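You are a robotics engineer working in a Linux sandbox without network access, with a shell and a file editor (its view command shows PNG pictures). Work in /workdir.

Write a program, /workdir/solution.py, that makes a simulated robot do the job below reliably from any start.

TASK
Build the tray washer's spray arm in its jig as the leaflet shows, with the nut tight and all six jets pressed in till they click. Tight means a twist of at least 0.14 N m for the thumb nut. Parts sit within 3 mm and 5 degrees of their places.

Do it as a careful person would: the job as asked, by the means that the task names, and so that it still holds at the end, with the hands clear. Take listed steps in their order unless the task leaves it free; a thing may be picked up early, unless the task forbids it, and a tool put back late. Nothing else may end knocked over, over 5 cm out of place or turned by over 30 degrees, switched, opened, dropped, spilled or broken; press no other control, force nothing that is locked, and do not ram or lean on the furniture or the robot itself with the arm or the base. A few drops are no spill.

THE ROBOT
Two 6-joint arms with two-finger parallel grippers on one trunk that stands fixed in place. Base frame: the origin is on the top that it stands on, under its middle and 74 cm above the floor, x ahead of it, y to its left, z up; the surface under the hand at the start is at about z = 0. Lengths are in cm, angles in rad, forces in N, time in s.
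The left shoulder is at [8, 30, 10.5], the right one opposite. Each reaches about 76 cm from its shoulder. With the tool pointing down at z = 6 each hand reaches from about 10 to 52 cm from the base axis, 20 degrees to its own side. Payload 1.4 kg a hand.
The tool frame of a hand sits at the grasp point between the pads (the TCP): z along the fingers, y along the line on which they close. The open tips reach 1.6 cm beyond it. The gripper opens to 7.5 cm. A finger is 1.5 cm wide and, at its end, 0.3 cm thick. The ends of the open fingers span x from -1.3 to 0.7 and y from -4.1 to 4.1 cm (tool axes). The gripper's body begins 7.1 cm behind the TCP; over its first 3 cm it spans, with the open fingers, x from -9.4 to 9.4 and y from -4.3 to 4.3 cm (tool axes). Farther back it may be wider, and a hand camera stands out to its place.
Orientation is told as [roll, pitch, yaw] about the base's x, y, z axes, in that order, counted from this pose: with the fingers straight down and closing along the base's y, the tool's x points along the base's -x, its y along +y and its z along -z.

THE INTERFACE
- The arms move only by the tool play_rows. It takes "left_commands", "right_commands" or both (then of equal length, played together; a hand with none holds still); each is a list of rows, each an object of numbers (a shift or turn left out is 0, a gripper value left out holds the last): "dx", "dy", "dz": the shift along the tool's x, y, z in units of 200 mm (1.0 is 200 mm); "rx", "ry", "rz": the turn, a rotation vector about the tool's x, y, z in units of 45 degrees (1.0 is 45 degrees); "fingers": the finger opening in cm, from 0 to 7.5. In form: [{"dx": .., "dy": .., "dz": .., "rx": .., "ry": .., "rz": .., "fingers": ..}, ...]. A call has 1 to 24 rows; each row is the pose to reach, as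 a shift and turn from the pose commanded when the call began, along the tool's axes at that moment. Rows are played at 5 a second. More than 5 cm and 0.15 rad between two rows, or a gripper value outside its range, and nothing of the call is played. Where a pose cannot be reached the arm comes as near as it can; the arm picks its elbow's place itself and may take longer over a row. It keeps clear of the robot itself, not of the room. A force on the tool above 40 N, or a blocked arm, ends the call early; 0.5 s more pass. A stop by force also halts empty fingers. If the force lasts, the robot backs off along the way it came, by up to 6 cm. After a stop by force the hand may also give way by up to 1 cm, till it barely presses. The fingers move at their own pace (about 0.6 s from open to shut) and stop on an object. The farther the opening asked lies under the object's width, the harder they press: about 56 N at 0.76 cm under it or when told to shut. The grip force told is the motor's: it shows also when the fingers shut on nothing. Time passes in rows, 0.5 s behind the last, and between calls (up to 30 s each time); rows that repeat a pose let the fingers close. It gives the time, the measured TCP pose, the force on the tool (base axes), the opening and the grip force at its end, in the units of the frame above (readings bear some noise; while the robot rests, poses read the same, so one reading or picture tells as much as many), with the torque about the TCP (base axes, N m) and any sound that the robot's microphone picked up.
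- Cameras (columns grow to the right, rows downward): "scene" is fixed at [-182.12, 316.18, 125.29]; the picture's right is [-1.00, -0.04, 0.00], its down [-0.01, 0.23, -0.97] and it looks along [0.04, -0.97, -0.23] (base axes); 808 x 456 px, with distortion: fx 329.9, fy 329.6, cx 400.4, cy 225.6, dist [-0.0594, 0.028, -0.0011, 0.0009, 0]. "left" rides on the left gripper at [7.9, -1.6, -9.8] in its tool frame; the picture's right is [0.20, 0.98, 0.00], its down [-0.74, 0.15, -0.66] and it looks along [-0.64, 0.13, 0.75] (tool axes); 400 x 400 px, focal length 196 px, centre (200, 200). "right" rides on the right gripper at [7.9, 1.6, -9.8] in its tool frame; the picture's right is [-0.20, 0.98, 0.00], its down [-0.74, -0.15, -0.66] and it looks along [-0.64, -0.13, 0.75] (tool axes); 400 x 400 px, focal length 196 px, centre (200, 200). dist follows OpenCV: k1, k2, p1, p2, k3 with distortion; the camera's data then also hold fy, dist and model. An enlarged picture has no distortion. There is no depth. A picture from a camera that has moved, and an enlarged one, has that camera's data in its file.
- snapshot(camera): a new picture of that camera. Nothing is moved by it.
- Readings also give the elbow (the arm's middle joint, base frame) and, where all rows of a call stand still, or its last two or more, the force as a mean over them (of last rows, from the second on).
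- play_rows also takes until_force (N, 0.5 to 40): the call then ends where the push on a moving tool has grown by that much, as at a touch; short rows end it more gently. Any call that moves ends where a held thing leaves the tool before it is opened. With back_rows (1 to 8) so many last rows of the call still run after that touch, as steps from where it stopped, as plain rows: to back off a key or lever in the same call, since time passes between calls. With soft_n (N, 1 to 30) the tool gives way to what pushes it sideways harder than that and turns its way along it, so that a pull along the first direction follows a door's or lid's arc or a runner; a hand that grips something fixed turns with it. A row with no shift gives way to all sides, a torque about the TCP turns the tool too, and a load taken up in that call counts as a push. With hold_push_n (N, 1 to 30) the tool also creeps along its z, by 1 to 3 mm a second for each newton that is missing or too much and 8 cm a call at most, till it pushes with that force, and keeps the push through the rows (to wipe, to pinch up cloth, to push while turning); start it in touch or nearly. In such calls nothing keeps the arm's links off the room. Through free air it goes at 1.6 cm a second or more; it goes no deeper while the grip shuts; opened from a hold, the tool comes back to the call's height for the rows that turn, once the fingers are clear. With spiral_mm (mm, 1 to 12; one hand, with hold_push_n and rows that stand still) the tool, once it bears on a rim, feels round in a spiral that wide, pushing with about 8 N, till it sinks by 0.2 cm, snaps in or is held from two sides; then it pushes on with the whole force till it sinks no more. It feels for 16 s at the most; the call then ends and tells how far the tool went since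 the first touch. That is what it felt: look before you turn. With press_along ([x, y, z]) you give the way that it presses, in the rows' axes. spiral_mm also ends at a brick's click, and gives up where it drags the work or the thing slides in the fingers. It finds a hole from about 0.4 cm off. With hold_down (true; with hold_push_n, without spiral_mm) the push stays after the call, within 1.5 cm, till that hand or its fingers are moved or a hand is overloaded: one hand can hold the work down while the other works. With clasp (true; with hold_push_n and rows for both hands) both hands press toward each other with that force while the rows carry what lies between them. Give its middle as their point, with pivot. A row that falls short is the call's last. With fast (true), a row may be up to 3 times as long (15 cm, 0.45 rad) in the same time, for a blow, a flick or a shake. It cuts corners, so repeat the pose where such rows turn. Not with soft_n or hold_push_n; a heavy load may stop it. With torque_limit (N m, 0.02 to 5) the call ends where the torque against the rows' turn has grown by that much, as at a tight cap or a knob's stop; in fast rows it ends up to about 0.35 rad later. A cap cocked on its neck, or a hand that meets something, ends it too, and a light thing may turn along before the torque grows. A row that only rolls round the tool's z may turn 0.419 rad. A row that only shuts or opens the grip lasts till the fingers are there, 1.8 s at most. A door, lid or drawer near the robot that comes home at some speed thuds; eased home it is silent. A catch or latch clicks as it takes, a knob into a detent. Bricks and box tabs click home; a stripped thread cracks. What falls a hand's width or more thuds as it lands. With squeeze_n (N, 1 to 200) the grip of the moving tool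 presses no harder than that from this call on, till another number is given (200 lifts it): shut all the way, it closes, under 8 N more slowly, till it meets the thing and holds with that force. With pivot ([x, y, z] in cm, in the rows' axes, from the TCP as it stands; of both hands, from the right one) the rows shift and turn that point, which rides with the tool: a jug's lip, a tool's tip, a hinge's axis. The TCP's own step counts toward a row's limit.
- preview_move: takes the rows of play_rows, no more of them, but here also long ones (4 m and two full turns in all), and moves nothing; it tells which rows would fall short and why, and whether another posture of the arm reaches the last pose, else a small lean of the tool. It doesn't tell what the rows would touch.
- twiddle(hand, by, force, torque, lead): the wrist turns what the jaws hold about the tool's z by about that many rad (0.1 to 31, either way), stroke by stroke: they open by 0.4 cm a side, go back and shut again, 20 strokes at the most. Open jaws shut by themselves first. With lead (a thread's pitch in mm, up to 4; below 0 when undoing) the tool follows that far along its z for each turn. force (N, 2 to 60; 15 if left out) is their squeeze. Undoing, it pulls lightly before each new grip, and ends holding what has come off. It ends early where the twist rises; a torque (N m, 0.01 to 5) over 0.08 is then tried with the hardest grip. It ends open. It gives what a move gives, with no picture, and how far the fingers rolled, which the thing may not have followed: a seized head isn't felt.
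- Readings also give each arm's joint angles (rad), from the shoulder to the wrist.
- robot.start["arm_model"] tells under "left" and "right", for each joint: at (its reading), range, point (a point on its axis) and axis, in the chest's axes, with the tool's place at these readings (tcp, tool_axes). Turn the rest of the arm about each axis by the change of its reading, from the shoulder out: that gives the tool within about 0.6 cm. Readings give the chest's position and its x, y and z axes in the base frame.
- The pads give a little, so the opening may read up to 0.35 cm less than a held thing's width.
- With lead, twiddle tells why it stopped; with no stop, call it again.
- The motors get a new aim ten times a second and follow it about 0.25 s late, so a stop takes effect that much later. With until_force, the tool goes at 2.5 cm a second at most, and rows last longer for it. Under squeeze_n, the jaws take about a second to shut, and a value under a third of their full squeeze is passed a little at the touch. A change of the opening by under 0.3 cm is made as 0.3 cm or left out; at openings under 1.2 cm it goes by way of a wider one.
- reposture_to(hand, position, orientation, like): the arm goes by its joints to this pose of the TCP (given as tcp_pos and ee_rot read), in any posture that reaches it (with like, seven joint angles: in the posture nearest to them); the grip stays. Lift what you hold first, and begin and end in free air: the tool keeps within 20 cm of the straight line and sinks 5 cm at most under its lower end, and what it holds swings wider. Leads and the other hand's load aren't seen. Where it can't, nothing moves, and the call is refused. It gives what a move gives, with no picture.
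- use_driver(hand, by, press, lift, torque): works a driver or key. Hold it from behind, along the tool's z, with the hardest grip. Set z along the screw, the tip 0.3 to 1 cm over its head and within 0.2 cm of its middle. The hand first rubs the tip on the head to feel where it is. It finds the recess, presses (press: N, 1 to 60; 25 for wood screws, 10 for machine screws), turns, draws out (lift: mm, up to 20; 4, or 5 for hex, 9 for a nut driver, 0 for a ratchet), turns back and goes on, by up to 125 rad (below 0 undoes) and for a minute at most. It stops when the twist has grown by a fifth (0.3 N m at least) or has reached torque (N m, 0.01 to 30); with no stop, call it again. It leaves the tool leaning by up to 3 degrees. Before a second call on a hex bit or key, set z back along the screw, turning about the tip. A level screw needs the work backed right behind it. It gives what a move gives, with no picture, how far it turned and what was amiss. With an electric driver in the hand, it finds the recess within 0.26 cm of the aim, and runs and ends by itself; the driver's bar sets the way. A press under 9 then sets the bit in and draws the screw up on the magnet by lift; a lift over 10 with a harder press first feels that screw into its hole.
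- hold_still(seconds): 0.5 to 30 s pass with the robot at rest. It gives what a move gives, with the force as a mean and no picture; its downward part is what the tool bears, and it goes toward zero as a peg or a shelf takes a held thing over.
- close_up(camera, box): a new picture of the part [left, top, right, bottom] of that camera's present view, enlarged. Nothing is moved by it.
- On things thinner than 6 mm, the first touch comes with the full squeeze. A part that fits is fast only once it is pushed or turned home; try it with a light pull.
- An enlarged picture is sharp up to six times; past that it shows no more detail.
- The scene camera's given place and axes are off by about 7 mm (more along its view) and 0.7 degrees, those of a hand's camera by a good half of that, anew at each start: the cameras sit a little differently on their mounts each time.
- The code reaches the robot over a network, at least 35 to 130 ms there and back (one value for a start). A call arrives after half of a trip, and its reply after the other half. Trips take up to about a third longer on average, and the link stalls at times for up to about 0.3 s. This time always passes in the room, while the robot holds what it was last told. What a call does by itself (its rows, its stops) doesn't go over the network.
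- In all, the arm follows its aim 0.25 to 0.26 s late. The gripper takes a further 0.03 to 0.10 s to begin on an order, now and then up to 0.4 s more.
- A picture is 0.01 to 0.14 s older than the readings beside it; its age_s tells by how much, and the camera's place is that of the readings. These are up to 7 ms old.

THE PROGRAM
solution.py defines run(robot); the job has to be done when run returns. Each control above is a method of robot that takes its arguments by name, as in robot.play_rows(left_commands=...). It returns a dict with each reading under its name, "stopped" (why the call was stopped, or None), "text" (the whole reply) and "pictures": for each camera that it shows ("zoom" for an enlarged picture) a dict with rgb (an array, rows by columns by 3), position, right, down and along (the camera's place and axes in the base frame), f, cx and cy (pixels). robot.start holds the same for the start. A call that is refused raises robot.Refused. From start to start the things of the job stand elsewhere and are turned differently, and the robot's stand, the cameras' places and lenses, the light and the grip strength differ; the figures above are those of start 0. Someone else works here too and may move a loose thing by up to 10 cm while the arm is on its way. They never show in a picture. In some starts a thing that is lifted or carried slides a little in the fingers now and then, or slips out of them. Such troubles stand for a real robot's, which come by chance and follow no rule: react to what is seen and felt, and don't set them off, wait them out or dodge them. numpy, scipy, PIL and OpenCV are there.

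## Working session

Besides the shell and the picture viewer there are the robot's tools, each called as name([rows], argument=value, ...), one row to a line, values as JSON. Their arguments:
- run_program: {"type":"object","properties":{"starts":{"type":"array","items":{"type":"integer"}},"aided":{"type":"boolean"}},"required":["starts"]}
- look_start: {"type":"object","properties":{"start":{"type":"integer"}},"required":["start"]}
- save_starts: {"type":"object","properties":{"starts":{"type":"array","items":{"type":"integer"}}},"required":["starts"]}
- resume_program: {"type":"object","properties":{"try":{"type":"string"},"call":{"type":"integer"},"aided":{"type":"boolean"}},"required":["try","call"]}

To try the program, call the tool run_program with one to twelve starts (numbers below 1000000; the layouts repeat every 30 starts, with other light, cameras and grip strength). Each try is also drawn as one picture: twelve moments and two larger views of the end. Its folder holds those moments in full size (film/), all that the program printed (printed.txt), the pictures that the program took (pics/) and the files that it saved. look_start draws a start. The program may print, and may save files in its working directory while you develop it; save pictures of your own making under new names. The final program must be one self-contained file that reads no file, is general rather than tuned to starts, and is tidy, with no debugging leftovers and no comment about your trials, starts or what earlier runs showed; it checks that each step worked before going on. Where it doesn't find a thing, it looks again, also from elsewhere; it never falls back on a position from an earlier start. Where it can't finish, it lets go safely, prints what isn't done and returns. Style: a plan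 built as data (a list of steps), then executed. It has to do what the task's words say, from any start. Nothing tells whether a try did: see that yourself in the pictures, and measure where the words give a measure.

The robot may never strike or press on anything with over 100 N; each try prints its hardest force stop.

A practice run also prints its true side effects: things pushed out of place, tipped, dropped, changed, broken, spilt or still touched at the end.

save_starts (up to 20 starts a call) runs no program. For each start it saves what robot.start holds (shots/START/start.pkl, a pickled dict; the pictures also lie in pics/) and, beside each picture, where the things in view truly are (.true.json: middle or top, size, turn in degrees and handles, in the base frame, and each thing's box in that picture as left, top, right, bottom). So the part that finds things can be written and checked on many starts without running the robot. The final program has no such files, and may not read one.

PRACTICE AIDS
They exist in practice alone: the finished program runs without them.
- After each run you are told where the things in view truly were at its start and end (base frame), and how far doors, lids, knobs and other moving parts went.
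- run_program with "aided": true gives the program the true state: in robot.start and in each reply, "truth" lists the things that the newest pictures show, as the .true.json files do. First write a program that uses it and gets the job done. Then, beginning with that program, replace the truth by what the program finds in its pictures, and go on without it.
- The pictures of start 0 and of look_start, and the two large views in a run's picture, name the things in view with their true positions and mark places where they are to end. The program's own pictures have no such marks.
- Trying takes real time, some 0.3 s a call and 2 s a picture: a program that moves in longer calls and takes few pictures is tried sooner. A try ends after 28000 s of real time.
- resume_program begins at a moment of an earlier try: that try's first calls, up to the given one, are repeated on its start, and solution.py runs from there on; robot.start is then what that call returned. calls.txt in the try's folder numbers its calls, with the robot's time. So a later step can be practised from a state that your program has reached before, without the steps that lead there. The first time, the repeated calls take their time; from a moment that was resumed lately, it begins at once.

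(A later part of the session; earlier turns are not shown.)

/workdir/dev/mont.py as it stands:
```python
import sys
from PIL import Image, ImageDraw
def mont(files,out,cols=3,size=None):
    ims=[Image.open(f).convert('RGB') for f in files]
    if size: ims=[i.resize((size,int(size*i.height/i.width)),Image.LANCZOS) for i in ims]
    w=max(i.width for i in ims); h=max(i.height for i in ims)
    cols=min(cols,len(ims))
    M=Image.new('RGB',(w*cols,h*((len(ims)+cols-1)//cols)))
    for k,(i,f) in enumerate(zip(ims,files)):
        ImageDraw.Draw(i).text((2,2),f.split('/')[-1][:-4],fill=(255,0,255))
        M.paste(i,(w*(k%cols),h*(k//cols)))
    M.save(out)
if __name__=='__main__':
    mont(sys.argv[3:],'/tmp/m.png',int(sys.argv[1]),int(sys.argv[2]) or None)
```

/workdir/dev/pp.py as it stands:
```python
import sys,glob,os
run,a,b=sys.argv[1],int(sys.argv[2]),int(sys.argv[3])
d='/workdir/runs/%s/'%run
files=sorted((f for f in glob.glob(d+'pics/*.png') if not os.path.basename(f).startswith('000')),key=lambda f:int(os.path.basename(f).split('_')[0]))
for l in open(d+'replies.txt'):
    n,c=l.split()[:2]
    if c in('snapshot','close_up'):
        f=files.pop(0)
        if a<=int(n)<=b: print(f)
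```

```bash
cd /workdir && grep -v " fit " runs/060_start131/log.txt | grep -E "black|TROUBLE|STEP|tops|gone|plan|grip|\['" | cut -c1-150 | sed -n 1,70p; grep " fit blue" runs/060_start131/log.txt | head -12 | cut -c1-140
```

```text
56 MARK STEP 1 clear the jig clock 0 real 0 cpu 1
60 # gone blue jet [35.06 -0.43  0.95]
60 #    ['blue jet0 0.51 165', 'blue jet0 0.41 300', 'blue jet2 0.35 150', 'blue jet2 0.32 75']
61 #    ['nut1 0.29 210', 'nut1 0.26 29', 'nut1 0.21 119']
67 # gone blue jet [34.51  1.2   0.95]
67 #    ['blue jet0 0.34 14', 'blue jet2 0.34 195', 'blue jet0 0.33 330', 'blue jet2 0.29 239']
68 #    ['nut1 0.26 119', 'nut1 0.22 300', 'nut0 0.14 0', 'nut2 0.12 0']
68 # TROUBLE clear the jig Trouble('the nut is not where it seemed to be')
71 #    ['nut1 0.00 14']
71 # black [34.   1.6  1. ] 0.31 nut 0.00
71 #    ['nut1 0.51 344', 'nut1 0.46 224', 'nut1 0.42 270', 'nut0 0.20 0']
71 # black [ 33.6 -49.6   1. ] 0.17 nut 0.51
71 #    ['blue jet0 0.76 165', 'blue jet2 0.46 195', 'blue jet0 0.44 119', 'blue jet0 0.42 330']
74 #    ['blue jet0 0.93 195', 'blue jet0 0.30 29', 'blue jet2 0.29 224', 'blue jet2 0.23 330']
74 # plan blue jet 0 [51.61 21.36  0.96] home 0.08 direct inf
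87 # grip blue jet 1.77 1.91 [-0.02  0.08  0.   -0.    0.    0.  ]
108 MARK STEP 2 set the axle into the jig's pocket clock 129 real 64 cpu 10
112 #    ['axle0 0.78 45', 'axle0 0.34 0', 'stopper0 0.18 29', 'stopper0 0.16 75']
115 #    ['axle0 0.80 45', 'axle0 0.39 0', 'axle1 0.20 239', 'stopper0 0.20 239']
115 # plan axle 0 [13.56 -2.41  3.4 ] home 0.00 direct 0.00
132 # grip axle 1.50 1.60 [ 0.05  0.02  0.01  0.    0.   -0.  ]
170 MARK STEP 3 put the bearing ring over the axle clock 209 real 144 cpu 21
173 #    ['ring0 0.83 0', 'ring1 0.23 239', 'ring1 0.12 59']
173 # plan ring 0 [20.08 10.18  0.6 ] home 0.12 direct 0.12
184 # grip ring 3.27 3.40 [ 0.03  0.07 -0.05 -0.   -0.    0.  ]
219 MARK STEP 4 lay the spray tube over the axle clock 267 real 210 cpu 31
222 # plan tube 0 [22.25 25.96  1.31] home 0.08 direct 0.08
236 # grip tube 2.55 2.60 [ 0.02  0.02  0.12 -0.    0.   -0.  ]
277 MARK STEP 5 put the thumb nut on clock 329 real 279 cpu 33
282 #    ['nut1 0.10 195', 'nut2 0.04 0', 'nut0 0.03 0', 'nut1 0.00 315']
282 # TROUBLE put the thumb nut on Trouble('the nut is not where it seemed to be')
286 #    ['nut1 0.46 119', 'nut1 0.43 300']
286 # black [ 34.8 -25.6   1. ] 0.36 nut 0.46
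287 #    ['stopper0 0.88 210', 'stopper1 0.54 29', 'stopper1 0.45 210', 'stopper0 0.39 29']
293 #    ['stopper0 0.89 270', 'stopper0 0.30 90', 'stopper1 0.29 270', 'stopper1 0.29 90']
296 #    ['blue jet0 0.94 330', 'blue jet0 0.41 150', 'blue jet2 0.28 315', 'blue jet2 0.23 165']
300 #    ['blue jet0 0.94 29', 'blue jet0 0.77 210', 'blue jet2 0.42 210', 'blue jet2 0.26 255']
303 #    ['red jet0 0.93 300', 'red jet2 0.32 285', 'red jet0 0.28 119', 'red jet1 0.18 0']
307 #    ['red jet0 0.97 0', 'red jet2 0.27 29', 'red jet0 0.25 195', 'red jet2 0.20 75']
311 #    ['blue jet0 0.90 165', 'blue jet2 0.36 180', 'blue jet0 0.29 119', 'blue jet0 0.28 14']
311 # plan blue jet 0 [33.75  0.69  2.61] home 0.08 direct inf
329 # grip blue jet 1.77 1.91 [ 0.04 -0.11  0.04 -0.   -0.   -0.  ]
354 #    ['nut1 0.26 344', 'nut1 0.16 180', 'nut1 0.14 29']
358 #    ['nut1 0.00 195']
358 # plan nut 1 [ 35.1 -23.3   1.4] home 0.15 direct inf
360 # TROUBLE put the thumb nut on Trouble('the nut does not lie as expected')
364 #    ['nut1 0.00 285']
368 #    ['nut1 0.00 75']
368 # TROUBLE put the thumb nut on Trouble('the nut is not where it seemed to be')
370 #    ['nut1 0.00 165']
370 # black [33.6 -0.8  1. ] 0.3 nut 0.00
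370 #    ['nut1 0.00 344']
370 # black [34.8 -0.8  1. ] 0.15 nut 0.00
370 #    ['nut1 0.00 344']
370 # black [33.2 -2.   1. ] 0.15 nut 0.00
370 #    ['nut1 0.00 344']
370 # black [33.6  0.4  1. ] 0.15 nut 0.00
370 #    ['nut1 0.41 285', 'nut1 0.35 105']
370 # black [ 34.4 -26.4   1. ] 0.23 nut 0.41
370 # plan stopper 0 [ 33.46 -24.18   0.94] home 0.00 direct inf
384 # grip stopper 4.71 4.80 [ 0.03 -0.04 -0.01  0.    0.   -0.  ]
409 #    ['nut1 0.00 270']
409 # TROUBLE put the thumb nut on Trouble('the nut is not where it seemed to be')
412 #    ['nut1 0.00 150']
412 # black [33.6 -0.8  1. ] 0.34 nut 0.00
412 #    ['nut1 0.00 330']
412 # black [ 31.2 -20.8   1. ] 0.18 nut 0.00
412 #    ['nut1 0.00 165']
412 # black [34.8 -0.8  1. ] 0.18 nut 0.00
412 #    ['nut1 0.00 165']
74    fit blue jet q 0.94 ev 534/546 strain 0.7 [-0.    0.04  0.07 -0.07  0.   -0.55]
74    fit blue jet q 0.94 ev 540/561 strain 0.7 [ 0.06 -0.27 -0.33  7.02  2.07 -0.65]
74    fit blue jet q 0.93 ev 542/774 strain 5.7 [ 0.22 -1.06 -1.33  7.21  2.05 -0.61]
76    fit blue jet q 0.92 ev 738/784 strain 4.2 [-0.09 -0.06  0.11 -0.22  0.73  0.83]
76    fit blue jet q 0.93 ev 736/802 strain 0.7 [-0.1  -0.06  0.12  0.4   1.01  0.84]
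78    fit blue jet q 0.92 ev 698/736 strain 2.0 [-0.04 -0.07  0.05 -0.21  0.39  0.24]
78    fit blue jet q 0.92 ev 702/763 strain 0.2 [-0.04 -0.07  0.05 -0.61  0.34  0.25]
83    fit blue jet q 0.97 ev 705/716 strain 1.4 [-0.04 -0.05  0.06 -0.23  0.26  0.21]
108    fit blue jet q 0.91 ev 752/796 strain 0.9 [-0.07  0.    0.12 -0.59 -0.06 -0.01]
108    fit blue jet q 0.91 ev 752/811 strain 0.4 [-0.07  0.    0.12 -0.68 -0.18 -0.01]
296    fit blue jet q 0.93 ev 719/786 strain 0.5 [-0.01  0.01  0.03  0.16  0.32  0.85]
296    fit blue jet q 0.94 ev 720/826 strain 0.5 [ 0.01 -0.14 -0.37  0.72  0.06  0.83]
```

```bash
cd /workdir && grep -v " fit " runs/060_start131/log.txt | grep -E "black|TROUBLE|STEP|tops|gone|plan|grip|\['" | cut -c1-150 | sed -n 71,110p; grep " fit nut" runs/060_start131/log.txt | head -24 | cut -c1-140; python dev/pp.py 060_start131 352 370
```

```text
412 # black [34. -2.  1.] 0.18 nut 0.00
412 #    ['nut1 0.00 330']
412 # black [ 30.8 -19.6   1. ] 0.15 nut 0.00
412 #    ['nut1 0.00 165', 'nut1 0.00 119']
412 # black [34.   0.8  1. ] 0.17 nut 0.00
433 #    ['nut0 0.78 0', 'nut1 0.67 330', 'nut1 0.67 150', 'nut2 0.64 0']
433 # black [34.   0.4  1. ] 0.75 nut 0.78
439 #    ['nut0 0.76 0', 'nut2 0.54 0', 'nut1 0.31 285', 'nut1 0.27 105']
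443 #    ['nut2 0.27 0', 'nut0 0.24 0', 'nut1 0.17 300', 'nut1 0.17 105']
443 # TROUBLE put the thumb nut on Trouble('the nut is not where it seemed to be')
446 #    ['nut0 0.74 0', 'nut2 0.55 0', 'nut1 0.45 135', 'nut1 0.41 0']
446 # black [34.4  0.4  1. ] 0.29 nut 0.74
450 #    ['nut0 0.73 0', 'nut2 0.51 0', 'nut1 0.37 344', 'nut1 0.36 165']
453 #    ['nut2 0.29 0', 'nut0 0.26 0', 'nut1 0.17 0', 'nut1 0.13 165']
453 # TROUBLE put the thumb nut on Trouble('the nut is not where it seemed to be')
456 #    ['nut0 0.69 0', 'nut1 0.63 255', 'nut1 0.60 75', 'nut2 0.57 0']
456 # black [34.4  0.4  1. ] 0.3 nut 0.69
463 #    ['nut0 0.71 0', 'nut2 0.51 0', 'nut1 0.35 195', 'nut1 0.30 14']
468 #    ['nut0 0.58 0', 'nut2 0.44 0', 'nut1 0.25 14', 'nut1 0.23 59']
468 # plan nut 0 [33.48  0.9   0.8 ] home 0.15 direct 0.25
484 # grip nut 2.82 3.04 [ 0.03 -0.03 -0.05  0.    0.   -0.  ]
512 MARK STEP 6 tighten the thumb nut clock 684 real 606 cpu 78
61    fit nut q 0.35 ev 352/1089 strain 3.9 [ 0.17 -0.19  0.05 -0.49  0.81  1.95]
61    fit nut q 0.45 ev 552/1249 strain 7.2 [  0.57  -0.11  -0.86 -15.92  29.    -4.39]
61    fit nut q 0.40 ev 452/1339 strain 1.8 [  0.09   0.04   0.24 -13.05  16.02   3.21]
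68    fit nut q 0.27 ev 298/1016 strain 1.1 [ 0.34  0.34  0.06 -0.22 -0.21  2.85]
68    fit nut q 0.33 ev 260/1235 strain 3.0 [  0.42  -0.18  -0.56 -16.91   8.64   4.95]
68    fit nut q 0.35 ev 373/1313 strain 5.3 [  0.21  -0.14   1.18  -9.86 -11.89  14.83]
282    fit nut q 0.13 ev 77/943 strain 8.8 [-1.16 -0.45  0.03  0.1  -0.16 30.95]
282    fit nut q 0.15 ev 109/1139 strain 12.0 [-0.26 -1.25 -0.92  0.92 -0.47 31.38]
282    fit nut q 0.13 ev 80/1090 strain 8.2 [-1.07 -0.23  0.02  0.04 -0.16 31.13]
354    fit nut q 0.51 ev 336/749 strain 18.8 [-0.32  1.39 -0.22  0.28  0.55 42.85]
354    fit nut q 0.52 ev 248/893 strain 17.1 [ -0.22   1.7   -0.74  -0.96 -17.92  32.05]
354    fit nut q 0.41 ev 338/949 strain 17.5 [ -0.12   0.94   0.01  26.01 -18.29  41.33]
358    fit nut q 0.42 ev 274/608 strain 2.4 [ 0.3   0.33 -0.07 -0.05  0.25 15.53]
358    fit nut q 0.73 ev 316/903 strain 2.7 [ 0.4   0.11 -0.58 -3.13 -6.61 13.18]
358    fit nut q 0.59 ev 447/1266 strain 10.3 [ 0.68 -0.43 -2.03  4.4   1.22 12.26]
360    fit nut q 0.37 ev 354/1230 strain 8.0 [ 0.12 -0.33 -0.49 -7.59 -4.04 -2.9 ]
360    fit nut q 0.43 ev 271/1051 strain 12.8 [  0.28  -0.36  -0.42  -6.28  -9.   -11.39]
364    fit nut q 0.37 ev 172/683 strain 3.9 [-1.16  0.51  0.11  0.38  0.2  -4.53]
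364    fit nut q 0.57 ev 539/783 strain 29.5 [-0.62  0.01  3.09  0.41 13.92 13.07]
364    fit nut q 0.37 ev 345/1297 strain 3.7 [-0.57  0.49  1.    3.38  5.82 -8.08]
368    fit nut q 0.46 ev 178/533 strain 6.2 [-0.33  1.12 -0.25  1.   -0.16 -6.05]
368    fit nut q 0.41 ev 111/727 strain 3.6 [  0.5    0.45  -0.62 -14.84   1.85  10.22]
368    fit nut q 0.41 ev 310/976 strain 21.3 [  0.14   1.86  -0.29  52.09 -30.63 -10.92]
409    fit nut q 0.00 ev 0/799 strain 0.0 [-0. -0. -0. -0.  0.  0.]
/workdir/runs/060_start131/pics/394_zoom.png
/workdir/runs/060_start131/pics/396_right.png
/workdir/runs/060_start131/pics/397_zoom.png
/workdir/runs/060_start131/pics/401_right.png
/workdir/runs/060_start131/pics/402_zoom.png
/workdir/runs/060_start131/pics/404_zoom.png
/workdir/runs/060_start131/pics/407_right.png
/workdir/runs/060_start131/pics/408_zoom.png
/workdir/runs/060_start131/pics/412_right.png
/workdir/runs/060_start131/pics/413_zoom.png
```

```bash
cd /workdir && grep " fit nut" runs/060_start131/log.txt | awk '$1>=439 && $1<=470' | cut -c1-140; python dev/mont.py 4 330 runs/060_start131/fits/0{354,358,439,443,450,453,463,468}.jpg
```

```text
439    fit nut q 0.77 ev 1125/1483 strain 2.2 [ 0.01  0.01  0.07  0.49 -0.4  -5.73]
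439    fit nut q 0.77 ev 1148/1380 strain 0.4 [ 0.08 -0.11 -0.33  0.76 -0.57 -0.12]
439    fit nut q 0.77 ev 1127/1602 strain 4.2 [ 0.26 -0.44 -1.32  0.85 -0.74  0.14]
443    fit nut q 0.11 ev 110/796 strain 2.4 [ 0.51 -0.61 -0.02 -0.04 -0.3  -5.3 ]
443    fit nut q 0.41 ev 360/878 strain 12.7 [ 1.24 -0.75 -1.46 -6.29 -3.23 -5.67]
443    fit nut q 0.48 ev 314/1107 strain 34.8 [  0.8    1.32  -3.69 -14.24   1.1   -9.59]
450    fit nut q 0.75 ev 1088/1457 strain 4.2 [-0.02  0.01  0.09  0.58 -0.38  3.42]
450    fit nut q 0.74 ev 1083/1456 strain 0.5 [ 0.16 -0.03 -0.32  1.38 -1.07  3.42]
450    fit nut q 0.74 ev 1062/1472 strain 4.1 [ 0.51 -0.17 -1.29  1.15 -0.43 -0.77]
453    fit nut q 0.14 ev 133/802 strain 3.5 [ 0.88 -0.35 -0.02  0.04  0.3   9.08]
453    fit nut q 0.42 ev 452/857 strain 12.0 [ 1.24 -1.05 -1.17 -4.4  -1.27  9.53]
453    fit nut q 0.47 ev 326/1123 strain 34.3 [  0.7    1.33  -3.71 -14.54   1.8    1.48]
463    fit nut q 0.71 ev 1065/1466 strain 2.7 [-0.04 -0.05  0.08  0.18  0.48  5.91]
463    fit nut q 0.72 ev 1073/1503 strain 0.5 [ 0.08 -0.04 -0.28 -0.02  0.98  6.11]
463    fit nut q 0.71 ev 1077/1354 strain 4.0 [ 0.44  0.02 -1.3  -0.22  0.76 -5.11]
468    fit nut q 0.68 ev 944/1234 strain 5.0 [  0.41  -0.65  -0.01  -0.23   0.27 -20.22]
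468    fit nut q 0.69 ev 968/1517 strain 2.3 [ 0.21 -0.33 -0.45  0.12  0.12 13.58]
468    fit nut q 0.49 ev 378/1309 strain 13.8 [ -0.89   0.92  -1.98 -19.54   4.53   4.86]
```

View /tmp/m.png

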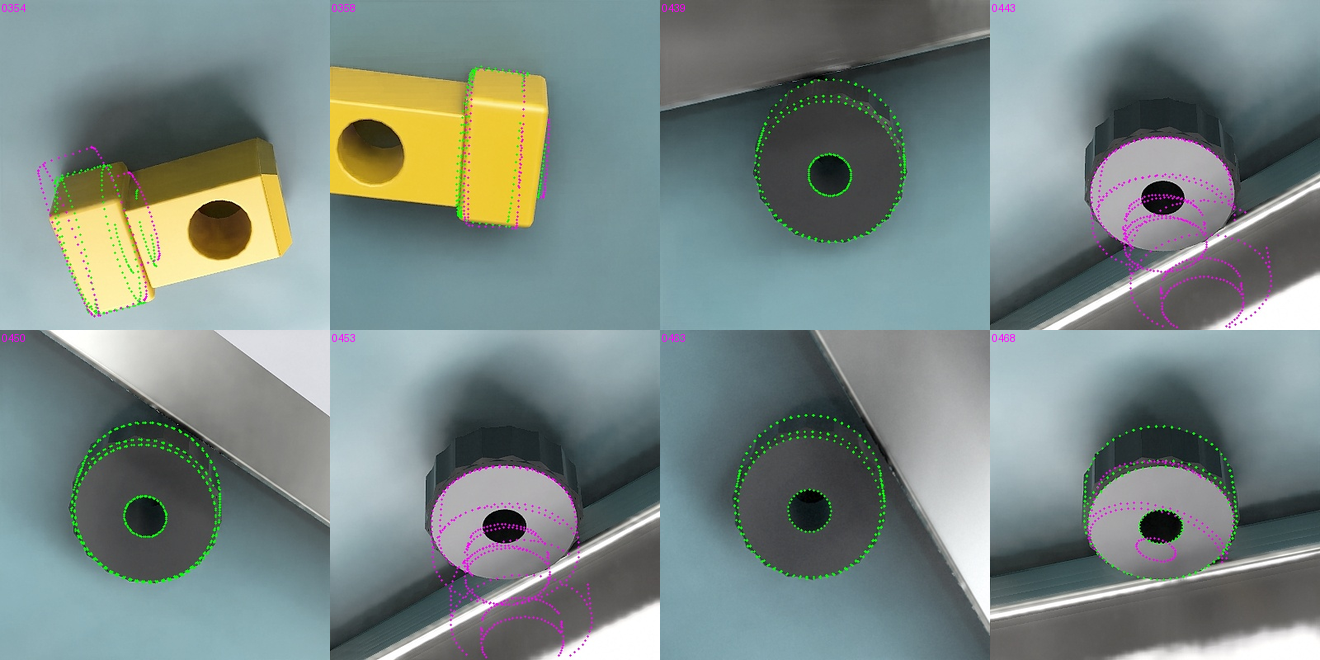

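```bash
cd /workdir && cat src/d_pictures.py
```

```text
# ------------------------------------------------------------------------------------------------
# Pictures, and fitting shapes to their edges
# ------------------------------------------------------------------------------------------------

def belongs(tones, colour):
    """How far tones (log brightness, log red to green, log blue to green) are of a colour."""
    red, blue = tones[..., 1], tones[..., 2]
    if colour == "red":
        return ramp(red, 0.3, 0.6) * ramp(blue + 0.5 * red, -0.1, 0.2)
    if colour == "blue":
        return ramp(blue, 0.18, 0.36)
    if colour == "yellow":
        return ramp(-blue - 0.5 * abs(red), 0.15, 0.4)
    return ramp(red, -0.24, -0.12)


def sample(image, pixels):
    pixels = pixels.astype(np.float32)
    flat = pixels.reshape(len(pixels), -1, 2)
    found = cv2.remap(image, flat, None, cv2.INTER_LINEAR, borderMode=cv2.BORDER_REPLICATE)
    return found.reshape(pixels.shape[:-1] + image.shape[2:])


class Picture:
    """A picture of a hand's camera, with the arm's state at that moment."""

    def __init__(self, arm, data):
        self.arm, self.joints, self.gap, self.play = arm, arm.joints, arm.gap, arm.play
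        self.rgb, self.f = np.ascontiguousarray(data["rgb"]), data["f"]
        self.centre, self.size = np.array([data["cx"], data["cy"]]) - 0.5, len(self.rgb)
        self.levels, self.enlarged = {}, self.f > 0.6 * self.size

    @property
    def camera(self):
        return self.arm.pose_at(self.joints, self.play) @ self.arm.mount.value

    def tones(self, level):
        if level not in self.levels:
            logs = np.log(cv2.GaussianBlur(self.rgb.astype(np.float32), (0, 0), 0.65 * level) + 8)
            red, green, blue = cv2.split(logs)
            tones = cv2.merge([(red + green + blue) / 3, red - green, blue - green])
            self.levels[level] = tones - self.arm.cast
        return self.levels[level]

    def table_tones(self):
        tones = self.tones(2)[:self.size // 2].reshape(-1, 3)
        table = (tones[:, 1] < -0.15) & (abs(tones[:, 2]) < 0.2)
        return np.median(tones[table] if table.any() else tones, axis=0)

    def finger_tones(self):
        return np.median(self.tones(2)[self.cover(self.gripper()[:1])], axis=0)

    def shows(self, colour):
        """For each pixel, how far it is of a colour.  From close by, black may shine as bright as
        the table."""
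        share = belongs(self.tones(1), colour)
        if colour in ("white", "black"):
            brighter = self.tones(1)[..., 0] - self.table_tones()[0]
            black = (0.35, -0.15) if self.enlarged else (-0.2, -0.45)
            share = share * ramp(brighter, *(black if colour == "black" else (0.2, 0.45)))
            for other in HUES:
                share = share * (1 - belongs(self.tones(1), other))
        return share

    def project(self, points):
        """Pixels of points in the camera's frame."""
        return points[..., :2] / np.maximum(points[..., 2:], 0.5) * self.f + self.centre

    def rays(self, pixels):
        return np.c_[(pixels - self.centre) / self.f, np.ones(len(pixels))]

    def ground(self, pixel, height):
        """The point at this height that a pixel shows."""
        camera = self.camera
        ray = camera[:3, :3] @ self.rays(pixel[None])[0]
        return camera[:3, 3] + ray * (height - camera[2, 3]) / min(ray[2], -0.05)

    def inside(self, pixels, margin=0):
        return (pixels.min(-1) >= margin) & (pixels.max(-1) <= self.size - 1 - margin)

    def gripper(self):
        """The gripper's shapes with their poses in the camera's frame."""
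        T = inv(self.arm.mount.value)
        return [(gripper_shape(self.gap), T), (PALM, T)]

    def cover(self, shapes, grow=0):
        """The pixels that these (shape, pose in the camera's frame) cover."""
        mask = np.zeros((self.size, self.size), np.uint8)
        for shape, T in shapes:
            for solid in shape.solids:
                corners = carry(T, solid)
                if corners[:, 2].max() > 1:
                    hull = cv2.convexHull(np.round(self.project(corners)).astype(np.int32))
                    cv2.fillConvexPoly(mask, hull, 1)
        return cv2.dilate(mask, np.ones((2 * grow + 1,) * 2)) > 0

    def best_overlap(self, signs, shape, T, reach):
        """The greatest sum of signs under a shape's outline, and the shift that gives it."""
        cover, reach = self.cover([(shape, T)]).astype(np.uint8), int(reach) + 1
        x, y, width, height = cv2.boundingRect(cover)
        if width == 0:
            return 0.0, np.zeros(2)
        window = np.pad(signs, reach)[y:y + height + 2 * reach, x:x + width + 2 * reach]
        sums = cv2.matchTemplate(window, cover[y:y + height, x:x + width].astype(np.float32),
                                 cv2.TM_CCORR)
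        _, best, _, step = cv2.minMaxLoc(sums)
        return best, np.array(step, float) - reach

    def room(self):
        """The pixels that show the room and not the gripper."""
        mask = ~self.cover(self.gripper(), 5)
        mask[max(0, int(self.centre[1] + 0.53 * self.f)):] = False
        return mask


class Edges:
    """The edges of a shape that should show in a picture, at one pose in the camera's frame."""

    def __init__(self, picture, shape, colour, T, blockers):
        self.picture, self.colour = picture, colour
        index, outline = shape.seen_from(inv(T)[:3, 3])
        points = carry(T, shape.points[index])
        keep = picture.inside(picture.project(points), 3) & (points[:, 2] > 2)
        for other, place in blockers:
            back = inv(place)
            keep[keep] = ~other.hides(carry(back, points[keep]), back[:3, 3], 0.06)
        self.index, self.outline, self.points = index[keep], outline[keep], points[keep]
        self.place(shape, T)

    def place(self, shape, T):
        picture, index, R = self.picture, self.index, T[:3, :3]
        points = self.points = carry(T, shape.points[index])
        self.pixels, self.scale = picture.project(points), picture.f / points[:, 2]
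        slope = np.concatenate([np.tile(np.eye(2), (len(index), 1, 1)),
                                -points[:, :2, None] / points[:, 2:, None]], axis=2)
        slope = self.scale[:, None, None] * slope @ R
        along = (slope @ shape.tangents[index, :, None])[..., 0]
        normals = unit(along[:, ::-1] * [-1, 1])
        out = np.sum(normals * (slope @ shape.outward[index, :, None])[..., 0], axis=1)
        self.normals = normals * np.where(out < 0, -1, 1)[:, None]
        self.lengths = shape.lengths[index] * norm(along, axis=1)
        self.motion = np.concatenate([slope, np.cross(shape.points[index, None], slope)], axis=2)
        self.slopes = (self.normals[:, None] @ self.motion)[:, 0]
        self.weights = np.minimum(self.lengths / 8, 1) * np.where(self.outline, 1, 0.6)

    def fitness(self, level, pixels, inner, outer, some=slice(None)):
        """How well the tones on both sides of some pixels suit the shape's colour."""
        fitness = belongs(inner, self.colour)
        if self.colour in HUES:
            inward = (-0.2 * self.scale[:, None] * self.normals)[some, None]
            deeper = belongs(sample(self.picture.tones(level), pixels + inward), self.colour)
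            fitness = np.maximum(fitness, deeper) * (1 - 0.85 * belongs(outer, self.colour))
        return np.where(self.outline[some, None], 0.15 + 0.85 * fitness, 0.7)

    def sweep(self, doubt):
        """Tries poses along the three main ways of the doubt; gives the best step, its level of
        detail, and steps along the other ways that matter."""
        root = np.linalg.cholesky(doubt + 1e-10 * np.eye(6))
        moves = self.slopes @ root
        spread, ways = np.linalg.eigh(moves.T * self.weights @ moves / self.weights.sum())
        spread, ways = np.sqrt(abs(spread[::-1])), ways[:, ::-1]
        for level in (1, 2, 4, 8):
            counts = np.round(2.5 * spread[:3] / level)
            if np.prod(2 * counts + 1) < 2500 and spread[3] < 2 * level:
                break
        counts = np.minimum(counts, (20, 15, 3))
        grid = np.array(list(itertools.product(*[np.arange(-n, n + 1) for n in counts])))
        grid = grid * np.maximum(level / spread[:3], 2.5 / (counts + 1))
        steps = grid @ (root @ ways[:, :3]).T
        some = slice(None, None, 1 + len(self.index) // 130)
        pixels = self.pixels[some, None] + steps @ self.motion[some].transpose(0, 2, 1)
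        across = 1.3 * level * self.normals[some, None]
        inner, outer = (sample(self.picture.tones(level), pixels + s * across) for s in (-1, 1))
        strength = np.tanh(norm(inner - outer, axis=-1) / 0.3)
        strength *= self.fitness(level, pixels, inner, outer, some)
        weights = self.weights[some] / self.weights[some].sum()
        scores = weights @ strength - 0.008 * np.sum(grid ** 2, axis=1)
        return steps[scores.argmax()], level, 1.6 * (root @ ways).T[2:][spread[2:] > 0.8]

    def search(self, level, reach=4):
        """For each point, the way along its normal to the likeliest edge, and a weight."""
        steps = np.arange(-reach - 2, reach + 3)
        line = self.pixels[:, None] + level * steps[:, None] * self.normals[:, None]
        aside = 1.5 * level * self.normals[:, None, ::-1] * [-1, 1]
        tones = sum(sample(self.picture.tones(level), line + s * aside) for s in (-1, 0, 1)) / 3
        change = norm(tones[:, 2:] - tones[:, :-2], axis=-1)
        before, here, after = change[:, :-2], change[:, 1:-1], change[:, 2:]
        strength = np.tanh(here / 0.2) * (here >= before) * (here > after) * (here > 0.035)
        strength *= self.fitness(level, line[:, 2:-2], tones[:, :-4], tones[:, 4:])
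        best = (strength * np.exp(-1.2 * (steps[2:-2] / reach) ** 2)).argmax(1)
        before, here, after, strength = (a[np.arange(len(best)), best]
                                         for a in (before, here, after, strength))
        between_pixels = 0.5 * (before - after) / np.minimum(before - 2 * here + after, -1e-6)
        return level * (best - reach + np.clip(between_pixels, -0.5, 0.5)), strength


class Fit:
    """A shape fitted to a picture, starting from a pose in the camera's frame and its covariance.

    quality is the share of the expected edges that was found, evidence their length in pixels."""

    def __init__(self, picture, shape, colour, prior, doubt, blockers, start=np.zeros(6)):
        self.pose, self.quality, self.evidence, self.strain = prior @ nudge(start), 0.0, 0.0, 0.0
        edges = Edges(picture, shape, colour, self.pose, blockers)
        self.expected = edges.lengths.sum()
        if self.expected < 30:
            return
        step, first, self.untried = edges.sweep(doubt)
        self.pose = self.pose @ nudge(step)
        stiffness = inv(doubt + 1e-10 * np.eye(6))
        for level in [k for k in (8, 4, 2) if k <= max(first, 2)] + [1, 1]:
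            edges = Edges(picture, shape, colour, self.pose, blockers)
            if edges.lengths.sum() < 30:
                return
            for reach in (4, 3):
                ways, strength = edges.search(level, reach)
                J, step, astray = edges.slopes, np.zeros(6), six(inv(prior) @ self.pose)
                for width in (4, 2, 1.2):
                    misses = ways - J @ step
                    weights = strength * edges.weights / (0.5 * level) ** 2
                    weights = weights / (1 + (misses / (width * level)) ** 2) ** 2
                    self.information = J.T * weights @ J
                    step = np.linalg.solve(self.information + stiffness,
                                           J.T @ (weights * ways) - stiffness @ astray)
                self.pose = self.pose @ nudge(step)
                edges.place(shape, self.pose)
        misses = ways - J @ step
        self.pull = J.T @ (weights * misses)
        found = ramp(strength, 0.1, 0.4) / (1 + (misses / (0.8 + 0.02 * edges.scale)) ** 4)
        self.quality = found @ edges.weights / edges.weights.sum()
        self.evidence = found @ edges.lengths
        self.strain = (astray + step) @ stiffness @ (astray + step)
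        self.size = norm(edges.points.std(0))
        self.sight = inv(self.pose) @ np.r_[edges.points.mean(0), 1], inv(self.pose)[:3, 3]

    @classmethod
    def best(cls, *problem):
        """The best of the fits that start from the prior and from poses round it."""
        fits = [cls(*problem)]
        if fits[0].quality:
            fits += [cls(*problem, sign * step) for step in fits[0].untried for sign in (-1, 1)]
        return max(fits, key=lambda fit: fit.quality - 0.001 * fit.strain)

    def residuals(self):
        """A function of the true pose that is zero if the fit is right, with the model's errors
        allowed for."""
        middle, eye = self.sight[0][:3], self.sight[1]
        ray = (middle - eye) * 0.02 / (1.5 + self.size)
        floor = np.diag([0.015 ** 2] * 3 + [(0.001 + 0.01 / self.size) ** 2] * 3)
        floor[:3, :3] += np.outer(ray, ray)
        lever = np.eye(6)
        lever[:3, 3:] = np.cross(np.eye(3), middle)
        soften = inv(np.eye(6) + self.information @ lever @ floor @ lever.T)
        values, vectors = np.linalg.eigh(soften @ self.information)
        values = np.sqrt(np.maximum(values, 1e-6))
        aim, back = vectors.T @ soften @ self.pull / values, inv(self.pose)
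        return lambda T: values * (vectors.T @ six(back @ T)) - aim
```

```bash
cd /workdir && for x in "041_start100 254" "041_start55 271" "041_start55 307" "041_start55 317" "041_start63 258" "041_start63 268" "047_start120 231" "047_start153 260" "041_start56 155" "053_start110 164" "058_start132 144" "058_start133 157" "058_start136 229"; do set -- $x; echo "== $x: $(grep -E "^$2 +(fit (nut|ring)|#    \[)" runs/$1/log.txt | cut -c1-60 | tr '\n' '|' | cut -c1-260)"; done; python dev/mont.py 5 260 $(for x in "041_start100 254" "041_start55 271" "041_start55 307" "041_start55 317" "041_start63 258" "041_start63 268" "047_start120 231" "047_start153 260" "041_start56 155" "053_start110 164" "058_start132 144" "058_start133 157" "058_start136 229"; do set -- $x; ls runs/$1/fits/0$2.jpg; done)
```

```text
== 041_start100 254: 254 #    ['nut1 0.00 165']|254    fit nut q 0.02 ev 7/658 strain 9.6 [ 0.79  1.83  0.03|254    fit nut q 0.00 ev 0/858 strain 0.0 [-0.  0.  0. -0. -|254    fit nut q 0.00 ev 0/836 strain 0.0 [-0.   -0.01  0.01|
== 041_start55 271: 271 #    ['nut1 0.00 210']|271    fit nut q 0.00 ev 0/589 strain 0.0 [ 0.  0. -0.  0.  |271    fit nut q 0.00 ev 0/598 strain 0.0 [ 0. -0. -0.  0.  |271    fit nut q 0.00 ev 0/621 strain 0.0 [ 0.  0.  0. -0. -|
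== 041_start55 307: 307 #    ['nut1 0.40 0', 'nut1 0.37 180', 'nut1 0.33 224', '|307    fit nut q 0.36 ev 393/1211 strain 47.2 [ 0.38 -0.09 -|307    fit nut q 0.43 ev 449/1304 strain 8.8 [ 0.92  0.08 -1|307    fit nut q 0.44 ev 445/835 strain 18.1 [ 1.54  0.31 -2|
== 041_start55 317: 317 #    ['nut1 0.00 29']|317    fit nut q 0.23 ev 227/1213 strain 0.9 [ 0.15  0.01  0|317    fit nut q 0.30 ev 358/1255 strain 11.9 [ -0.49  -0.01|317    fit nut q 0.31 ev 410/1475 strain 9.1 [ -0.63   0.16 |
== 041_start63 258: 258 #    ['nut1 0.25 210', 'nut1 0.22 255', 'nut1 0.22 29']|258    fit nut q 0.30 ev 294/951 strain 3.0 [-0.93  0.22  0.|258    fit nut q 0.36 ev 385/864 strain 16.5 [ -0.46   0.5  |258    fit nut q 0.37 ev 425/881 strain 17.1 [ -0.94   1.39 |
== 041_start63 268: 268 #    ['nut1 0.46 239', 'nut1 0.27 59', 'nut1 0.21 105']|268    fit nut q 0.40 ev 531/1275 strain 37.3 [  0.71   0.03|268    fit nut q 0.55 ev 531/1189 strain 28.7 [  1.98   1.  |268    fit nut q 0.54 ev 526/1346 strain 44.7 [  2.7    1.53|
== 047_start120 231: 231 #    ['nut1 0.00 165']|231    fit nut q 0.00 ev 0/649 strain 0.0 [ 0.  0.  0. -0.  |231    fit nut q 0.00 ev 0/659 strain 0.0 [-0.  0. -0. -0.  |231    fit nut q 0.00 ev 0/693 strain 0.0 [ 0.  0.  0. -0.  |
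== 047_start153 260: 260 #    ['nut1 0.00 330']|260    fit nut q 0.00 ev 1/902 strain 0.1 [-0.  -0.1 -0.  -0|260    fit nut q 0.00 ev 0/662 strain 0.0 [ 0.  0.  0. -0. -|260    fit nut q 0.00 ev 0/698 strain 0.0 [-0.01  0.02  0.01|
== 041_start56 155: 155 #    ['ring1 0.00 165']|155    fit ring q 0.00 ev 1/633 strain 0.0 [ 0.05 -0.04  0. |155    fit ring q 0.00 ev 2/646 strain 0.1 [ 0.11 -0.02 -0.0|155    fit ring q 0.00 ev 4/679 strain 0.2 [-0.05 -0.06 -0.0|
== 053_start110 164: 164 #    ['ring1 0.00 210']|164    fit ring q 0.00 ev 4/644 strain 2.3 [-0.97 -0.37 -0.0|164    fit ring q 0.00 ev 4/660 strain 2.0 [-0.86 -0.16  0.0|164    fit ring q 0.00 ev 4/694 strain 1.5 [-0.73 -0.1   0.0|
== 058_start132 144: 144 #    ['ring1 0.00 165']|144    fit ring q 0.00 ev 0/645 strain 0.0 [ 0.  0.  0. -0. |144    fit ring q 0.00 ev 0/652 strain 0.0 [ 0.  0.  0.  0. |144    fit ring q 0.00 ev 0/686 strain 0.0 [0. 0. 0. 0. 0. 0|
== 058_start133 157: 157 #    ['ring1 0.00 75']|157    fit ring q 0.00 ev 0/656 strain 0.0 [-0.  0.  0. -0. |157    fit ring q 0.00 ev 0/639 strain 0.0 [ 0.    0.01 -0. |157    fit ring q 0.00 ev 0/701 strain 0.0 [0. 0. 0. 0. 0. 0|
== 058_start136 229: 229 #    ['ring1 0.00 165']|229    fit ring q 0.00 ev 1/634 strain 0.2 [ 0.2   0.05  0. |229    fit ring q 0.00 ev 0/641 strain 0.0 [ 0.05 -0.02  0. |229    fit ring q 0.00 ev 1/410 strain 0.0 [-0.05 -0.01  0.0|
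```

View /tmp/m.png

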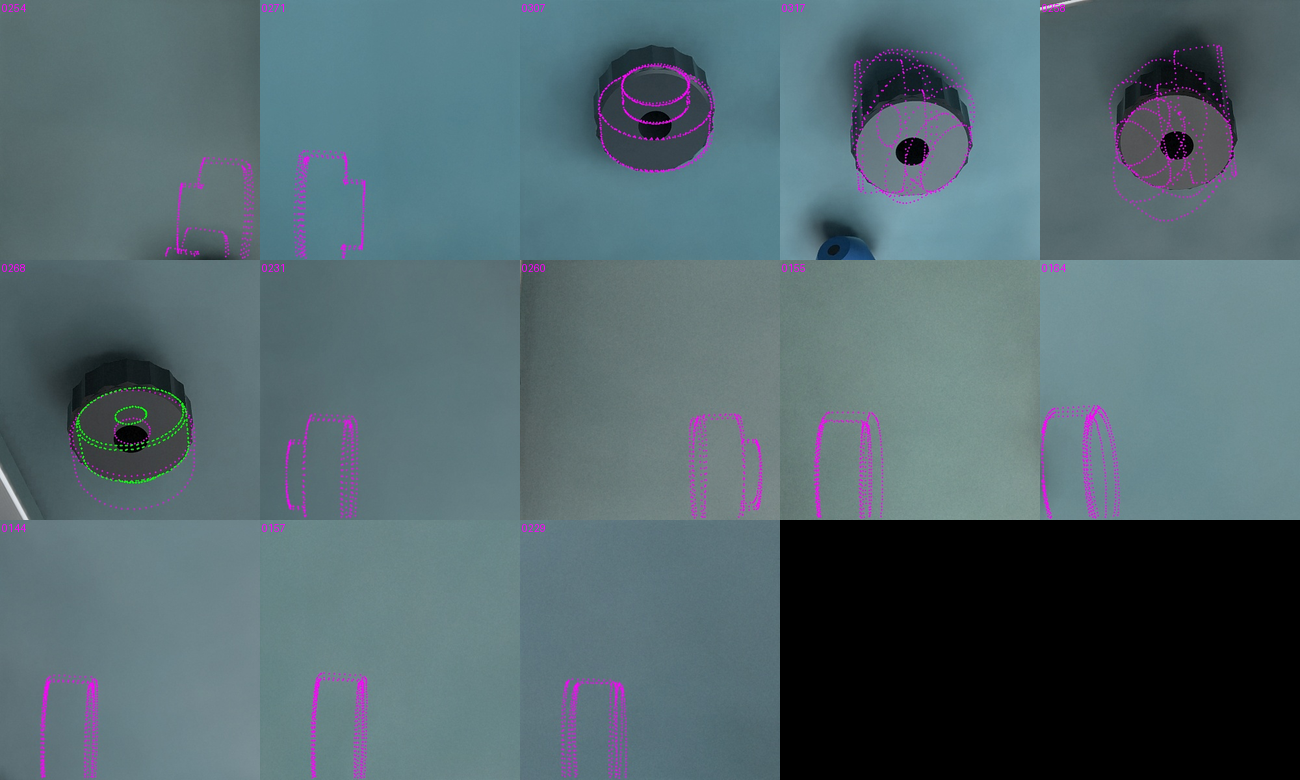

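```bash
cd /workdir && cat dev/lib2.py; cat dev/lib.py | head -30; cat dev/pp.py; ls dev
```

```text
exec(open('/workdir/dev/lib.py').read())
_s=say
exec(compile(open('/workdir/dev/hooks.py').read(),'hooks','exec'))
say=_s; Scene.fit=_fit; _D['robot']=None
_U.find_class=lambda s,m,n: globals()[n] if m.startswith('<') or m=='__main__' else pickle.Unpickler.find_class(s,m,n)
def state(run,call):
    B=_U(open('/workdir/runs/%s/state/%d.pkl'%(run,call),'rb')).load(); B.__dict__.setdefault('unsure',[]); return B
import re
def pictures(run,B,first=1):
    """call number -> Picture, rebuilt from replies.txt and pics/ (play state is tracked by fresh readings)"""
    d='/workdir/runs/%s/'%run; A={a.name:a for a in B.arms}; out={}
    files=sorted((f for f in glob.glob(d+'pics/*.png') if not os.path.basename(f).startswith('000')),key=lambda f:int(os.path.basename(f).split('_')[0]))
    play={h:0. for h in A}; j0={}; gap={}; jt={}
    for l in open(d+'replies.txt'):
        n,c=l.split()[:2]
        if 'left_tcp_pos' in l:
            for h in A:
                q=eval(re.search(h+r'_joint angles: (\[.*?\])',l).group(1))[0]; play[h]=np.clip(play[h]-q+j0.get(h,q),-Arm.PLAY,Arm.PLAY); j0[h]=q
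                g=lambda k: eval(re.search(h+'_'+k+r': (\[.*?\])',l).group(1)); r,p_,y=g('ee_rot'); jt[h]=A[h].chain.inverse(pose(g('tcp_pos'))@turn(Z*y)@turn(Y*p_)@turn(X*r)@turn(Y*PI)); co=np.array(g('joint angles'))[Chain.USED]
                if not abs(jt[h]-co).max()<.03: jt[h]=co
                gap[h]=float(re.search(h+r'_finger_gap: (\S+)',l).group(1))
        if c in('snapshot','close_up'):
            h=re.search(r"'camera': '(\w+)'",l).group(1); f=files.pop(0); J=json.load(open(f[:-3]+'json'))
            J['rgb']=cv2.imread(f)[:,:,::-1]; p=Picture(A[h],J); p.play=play[h]; p.gap=gap[h]; p.joints=jt[h]; p.told=camera_pose(J); out[int(n)]=p
    return out
def old(run,call):
    B=state(run,call); B.scene.__dict__.setdefault('fallen',set())
    for t in B.scene.things: t.__dict__.setdefault('in_the_way',False)
    return B
def last_state(run,upto=99999): return max(n for n in (int(os.path.basename(f)[:-4]) for f in glob.glob('/workdir/runs/%s/state/*.pkl'%run)) if n<=upto)
_state=state
def state(run,call):
    SHAPES.setdefault('guard',SHAPES.get('foot guard'))
    B=_state(run,call)
    if 'pole guard' in SHAPES and len(B.scene.guards)==2: B.scene.guards.append(Thing(Belief(),'pole guard',np.eye(4),0.0))
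    return B
import pickle,time,glob,sys,os,json
for f in sorted(glob.glob('/workdir/'+os.environ.get('SRC','src')+'/[a-y]_*.py')): exec(compile(open(f).read(),f,'exec'))
say=print if os.environ.get("V") else lambda *a:0
np.set_printoptions(precision=2,suppress=True,linewidth=200)
def draw(p,items,sc=1,gamma=.75):
    im=cv2.resize((255*(p.rgb/255.)**gamma).astype(np.uint8),None,fx=sc,fy=sc,interpolation=cv2.INTER_CUBIC)
    for S,T,bl in items:
        e=Edges(p,S,None,T,bl)
        for u in e.pixels: cv2.circle(im,tuple(np.round((u+0.5)*sc-0.5).astype(int)),0 if sc==1 else 1,(0,255,0),-1)
    return im
def save(ims,cols=1,f='/tmp/m.png',size=None):
    ims=[cv2.resize(i,(size,size*i.shape[0]//i.shape[1]),interpolation=cv2.INTER_AREA) if size else i for i in ims]
    while len(ims)%cols: ims.append(0*ims[0])
    cv2.imwrite(f,np.vstack([np.hstack(ims[i:i+cols]) for i in range(0,len(ims),cols)])[:,:,::-1])
def load(run):
    log=pickle.load(open(run+'/log.pkl','rb')); st=log[0][2]; B=Scene(st); A={a.name:a for a in B.arms}
    P=[Picture(A[h],st['pictures'][h]) for h in A]; Zs=[]; truth={}
    for n,kw,r in log:
        if 'left_tcp_pos' in r:
            for a in A.values(): a.note(r)
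        for t in r.get('truth',[]): truth[(t['name'],tuple(t['centre']))]=t
        if n in('snapshot','close_up'): (P if n=='snapshot' else Zs).append(Picture(A[kw['camera']],list(r['pictures'].values())[0]))
    return B,A,P,Zs,list(truth.values())

NAMES={'spray tube':'tube','end stopper':'stopper','thumb nut':'nut','jet holder':'holder','bearing ring':'ring'}
def compare(S,truth):
    out=[]; used=set()
    for t in truth:
        k=NAMES.get(t['name'],t['name']); k='axle' if 'axle' in k else k; c=S.every(k)
        if not c: out.append('MISSING %s %s'%(k,t['centre'])); continue
import sys,glob,os
run,a,b=sys.argv[1],int(sys.argv[2]),int(sys.argv[3])
d='/workdir/runs/%s/'%run
files=sorted((f for f in glob.glob(d+'pics/*.png') if not os.path.basename(f).startswith('000')),key=lambda f:int(os.path.basename(f).split('_')[0]))
for l in open(d+'replies.txt'):
    n,c=l.split()[:2]
    if c in('snapshot','close_up'):
        f=files.pop(0)
        if a<=int(n)<=b: print(f)
aim2.py
aimerr.py
back.py
base.py
bench.py
build.py
bundle.py
cock.py
data.py
dry.py
dumpat.py
dumpplan.py
ed.py
errfit.py
fin.py
final_v10.py
final_v9.py
fit1.py
fit2.py
fit3.py
hooks.py
hops.sh
inject.py
jets.py
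kin.py
lg.sh
lib.py
lib2.py
lint.py
logger.py
mont.py
nutset.pkl
nutset.py
nutset2.py
nuttest.py
pl.sh
pp.py
pp2.py
pushes.py
rect.py
replay.py
rp.sh
sfit.py
shp.py
sift.py
stiff.py
stopeval.py
stopset.py
story.sh
strain.py
tiltstat.py
tr.sh
tsurvey.py
tsurvey2.py
tu.py
```

```bash
cd /workdir && cat dev/nutset.py dev/nutset2.py dev/nuttest.py; ls -la dev/nutset.pkl
```

```text
# collects close-ups of the loose nut with its true tilt
exec(open('/workdir/dev/lib2.py').read())
import ast
out=[]
for d in sorted(glob.glob('/workdir/runs/04[12]_*')+glob.glob('/workdir/runs/038_*')):
    run=os.path.basename(d)
    if not os.path.exists(d+'/truth.txt'): continue
    calls=[int(l.split()[0]) for l in open(d+'/log.txt') if "['nut" in l]
    T={}
    for l in open(d+'/truth.txt'):
        n,r=l.split(' ',1)
        if int(n) in calls:
            for t in ast.literal_eval(r):
                if 'nut' in t[0] and not 20<t[3]<160: T[int(n)]=t
    if not T: continue
    B=old(run,last_state(run,max(T)))
    if B.scene.table is None: continue
    P=pictures(run,B)
    for c in T:
        if P[c].enlarged: out.append((run,c,T[c],P[c]))
    for a in B.arms: a.view=None
    print(run,len(out),end='; ',flush=True)
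with open('/workdir/dev/nutset.pkl','wb') as f: _P(f).dump(out)
print(len(out),sum(o[2][3]>160 for o in out))
exec(open('/workdir/dev/lib2.py').read())
S=pickle.load(open('/workdir/dev/nutset.pkl','rb')); print(len(S))
out=[]; cache={}
for run,c,t in S:
    if 20<t[3]<160: continue
    key=(run,last_state(run,c))
    if key not in cache:
        B=old(*key); cache={key:(B,pictures(run,B))}
    B,P=cache[key]; p=P[c]
    out.append((run,c,t,p.camera.copy(),p))
    p.levels={}
_D['robot']=None
with open('/workdir/dev/nutset2.pkl','wb') as f: _P(f).dump(out)
print(len(out),sum(o[2][3]>160 for o in out))
exec(open('/workdir/dev/lib2.py').read())
S=_U(open('/workdir/dev/nutset.pkl','rb')).load()
say=lambda *a:0
body=[lathe((0.87, 0), (0.87, 0.53), (1.52, 0.53), (1.52, 1.52), (1.45, 1.6))]
V={'rim':Shape(body,[(circle(0.437, z=1.6, corners=16), Z),(circle(0.437, z=0, corners=16), -Z)]),'old':SHAPES['nut']}
res={k:[] for k in V}
for run,c,t,p in S:
    sc=Scene.__new__(Scene); sc.things=[]; sc.fallen={'nut'}
    spot=np.array(t[1]); 
    signs=(2*p.shows('black')-1).astype(np.float32); back=inv(p.camera)
    # spot from the picture's middle
    spot=p.ground(np.array([200.,200.]),0.8) if norm(p.project(carry(back,spot))-200)>150 else spot
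    for k,sh in V.items():
        q=[]
        for n in (0,2):
            place=spot_at(*spot[:2],0,0)@RESTS['nut'][n]; mid=carry(place,sh.middle); seen=carry(back,mid); s=p.f/norm(seen)
            a,step=p.best_overlap(signs,sh,back@place,2*s); x,y,_=p.ground(p.project(seen)+step,mid[2])-mid+np.r_[spot[:2],0]
            place=spot_at(x,y,0)@RESTS['nut'][n]
            root=np.kron(np.eye(2),place[:3,:3].T)*(0.3,0.3,0.4,0.06,0.06,0.15)
            f=Fit(p,sh,'black',back@place,root@root.T,p.gripper()); q+=[f.quality,f.evidence]
        res[k].append((t[3]>160,*q))
    p.levels={}
for k,r in res.items():
    r=np.array(r); up=r[:,0]==0; ok=np.maximum(r[:,1],r[:,3])>0.5
    print(k,'ratio upright',np.sort((r[:,3]/r[:,1])[up&ok])[-14:],'\n   flipped',np.sort((r[:,3]/r[:,1])[~up&ok]))
    print(k,'evid upright',np.sort((r[:,4]/r[:,2])[up&ok])[-14:],'\n   flipped',np.sort((r[:,4]/r[:,2])[~up&ok]), (~ok).sum())
-rw-r--r-- 1 agent agent 73532859 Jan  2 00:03 dev/nutset.pkl
```

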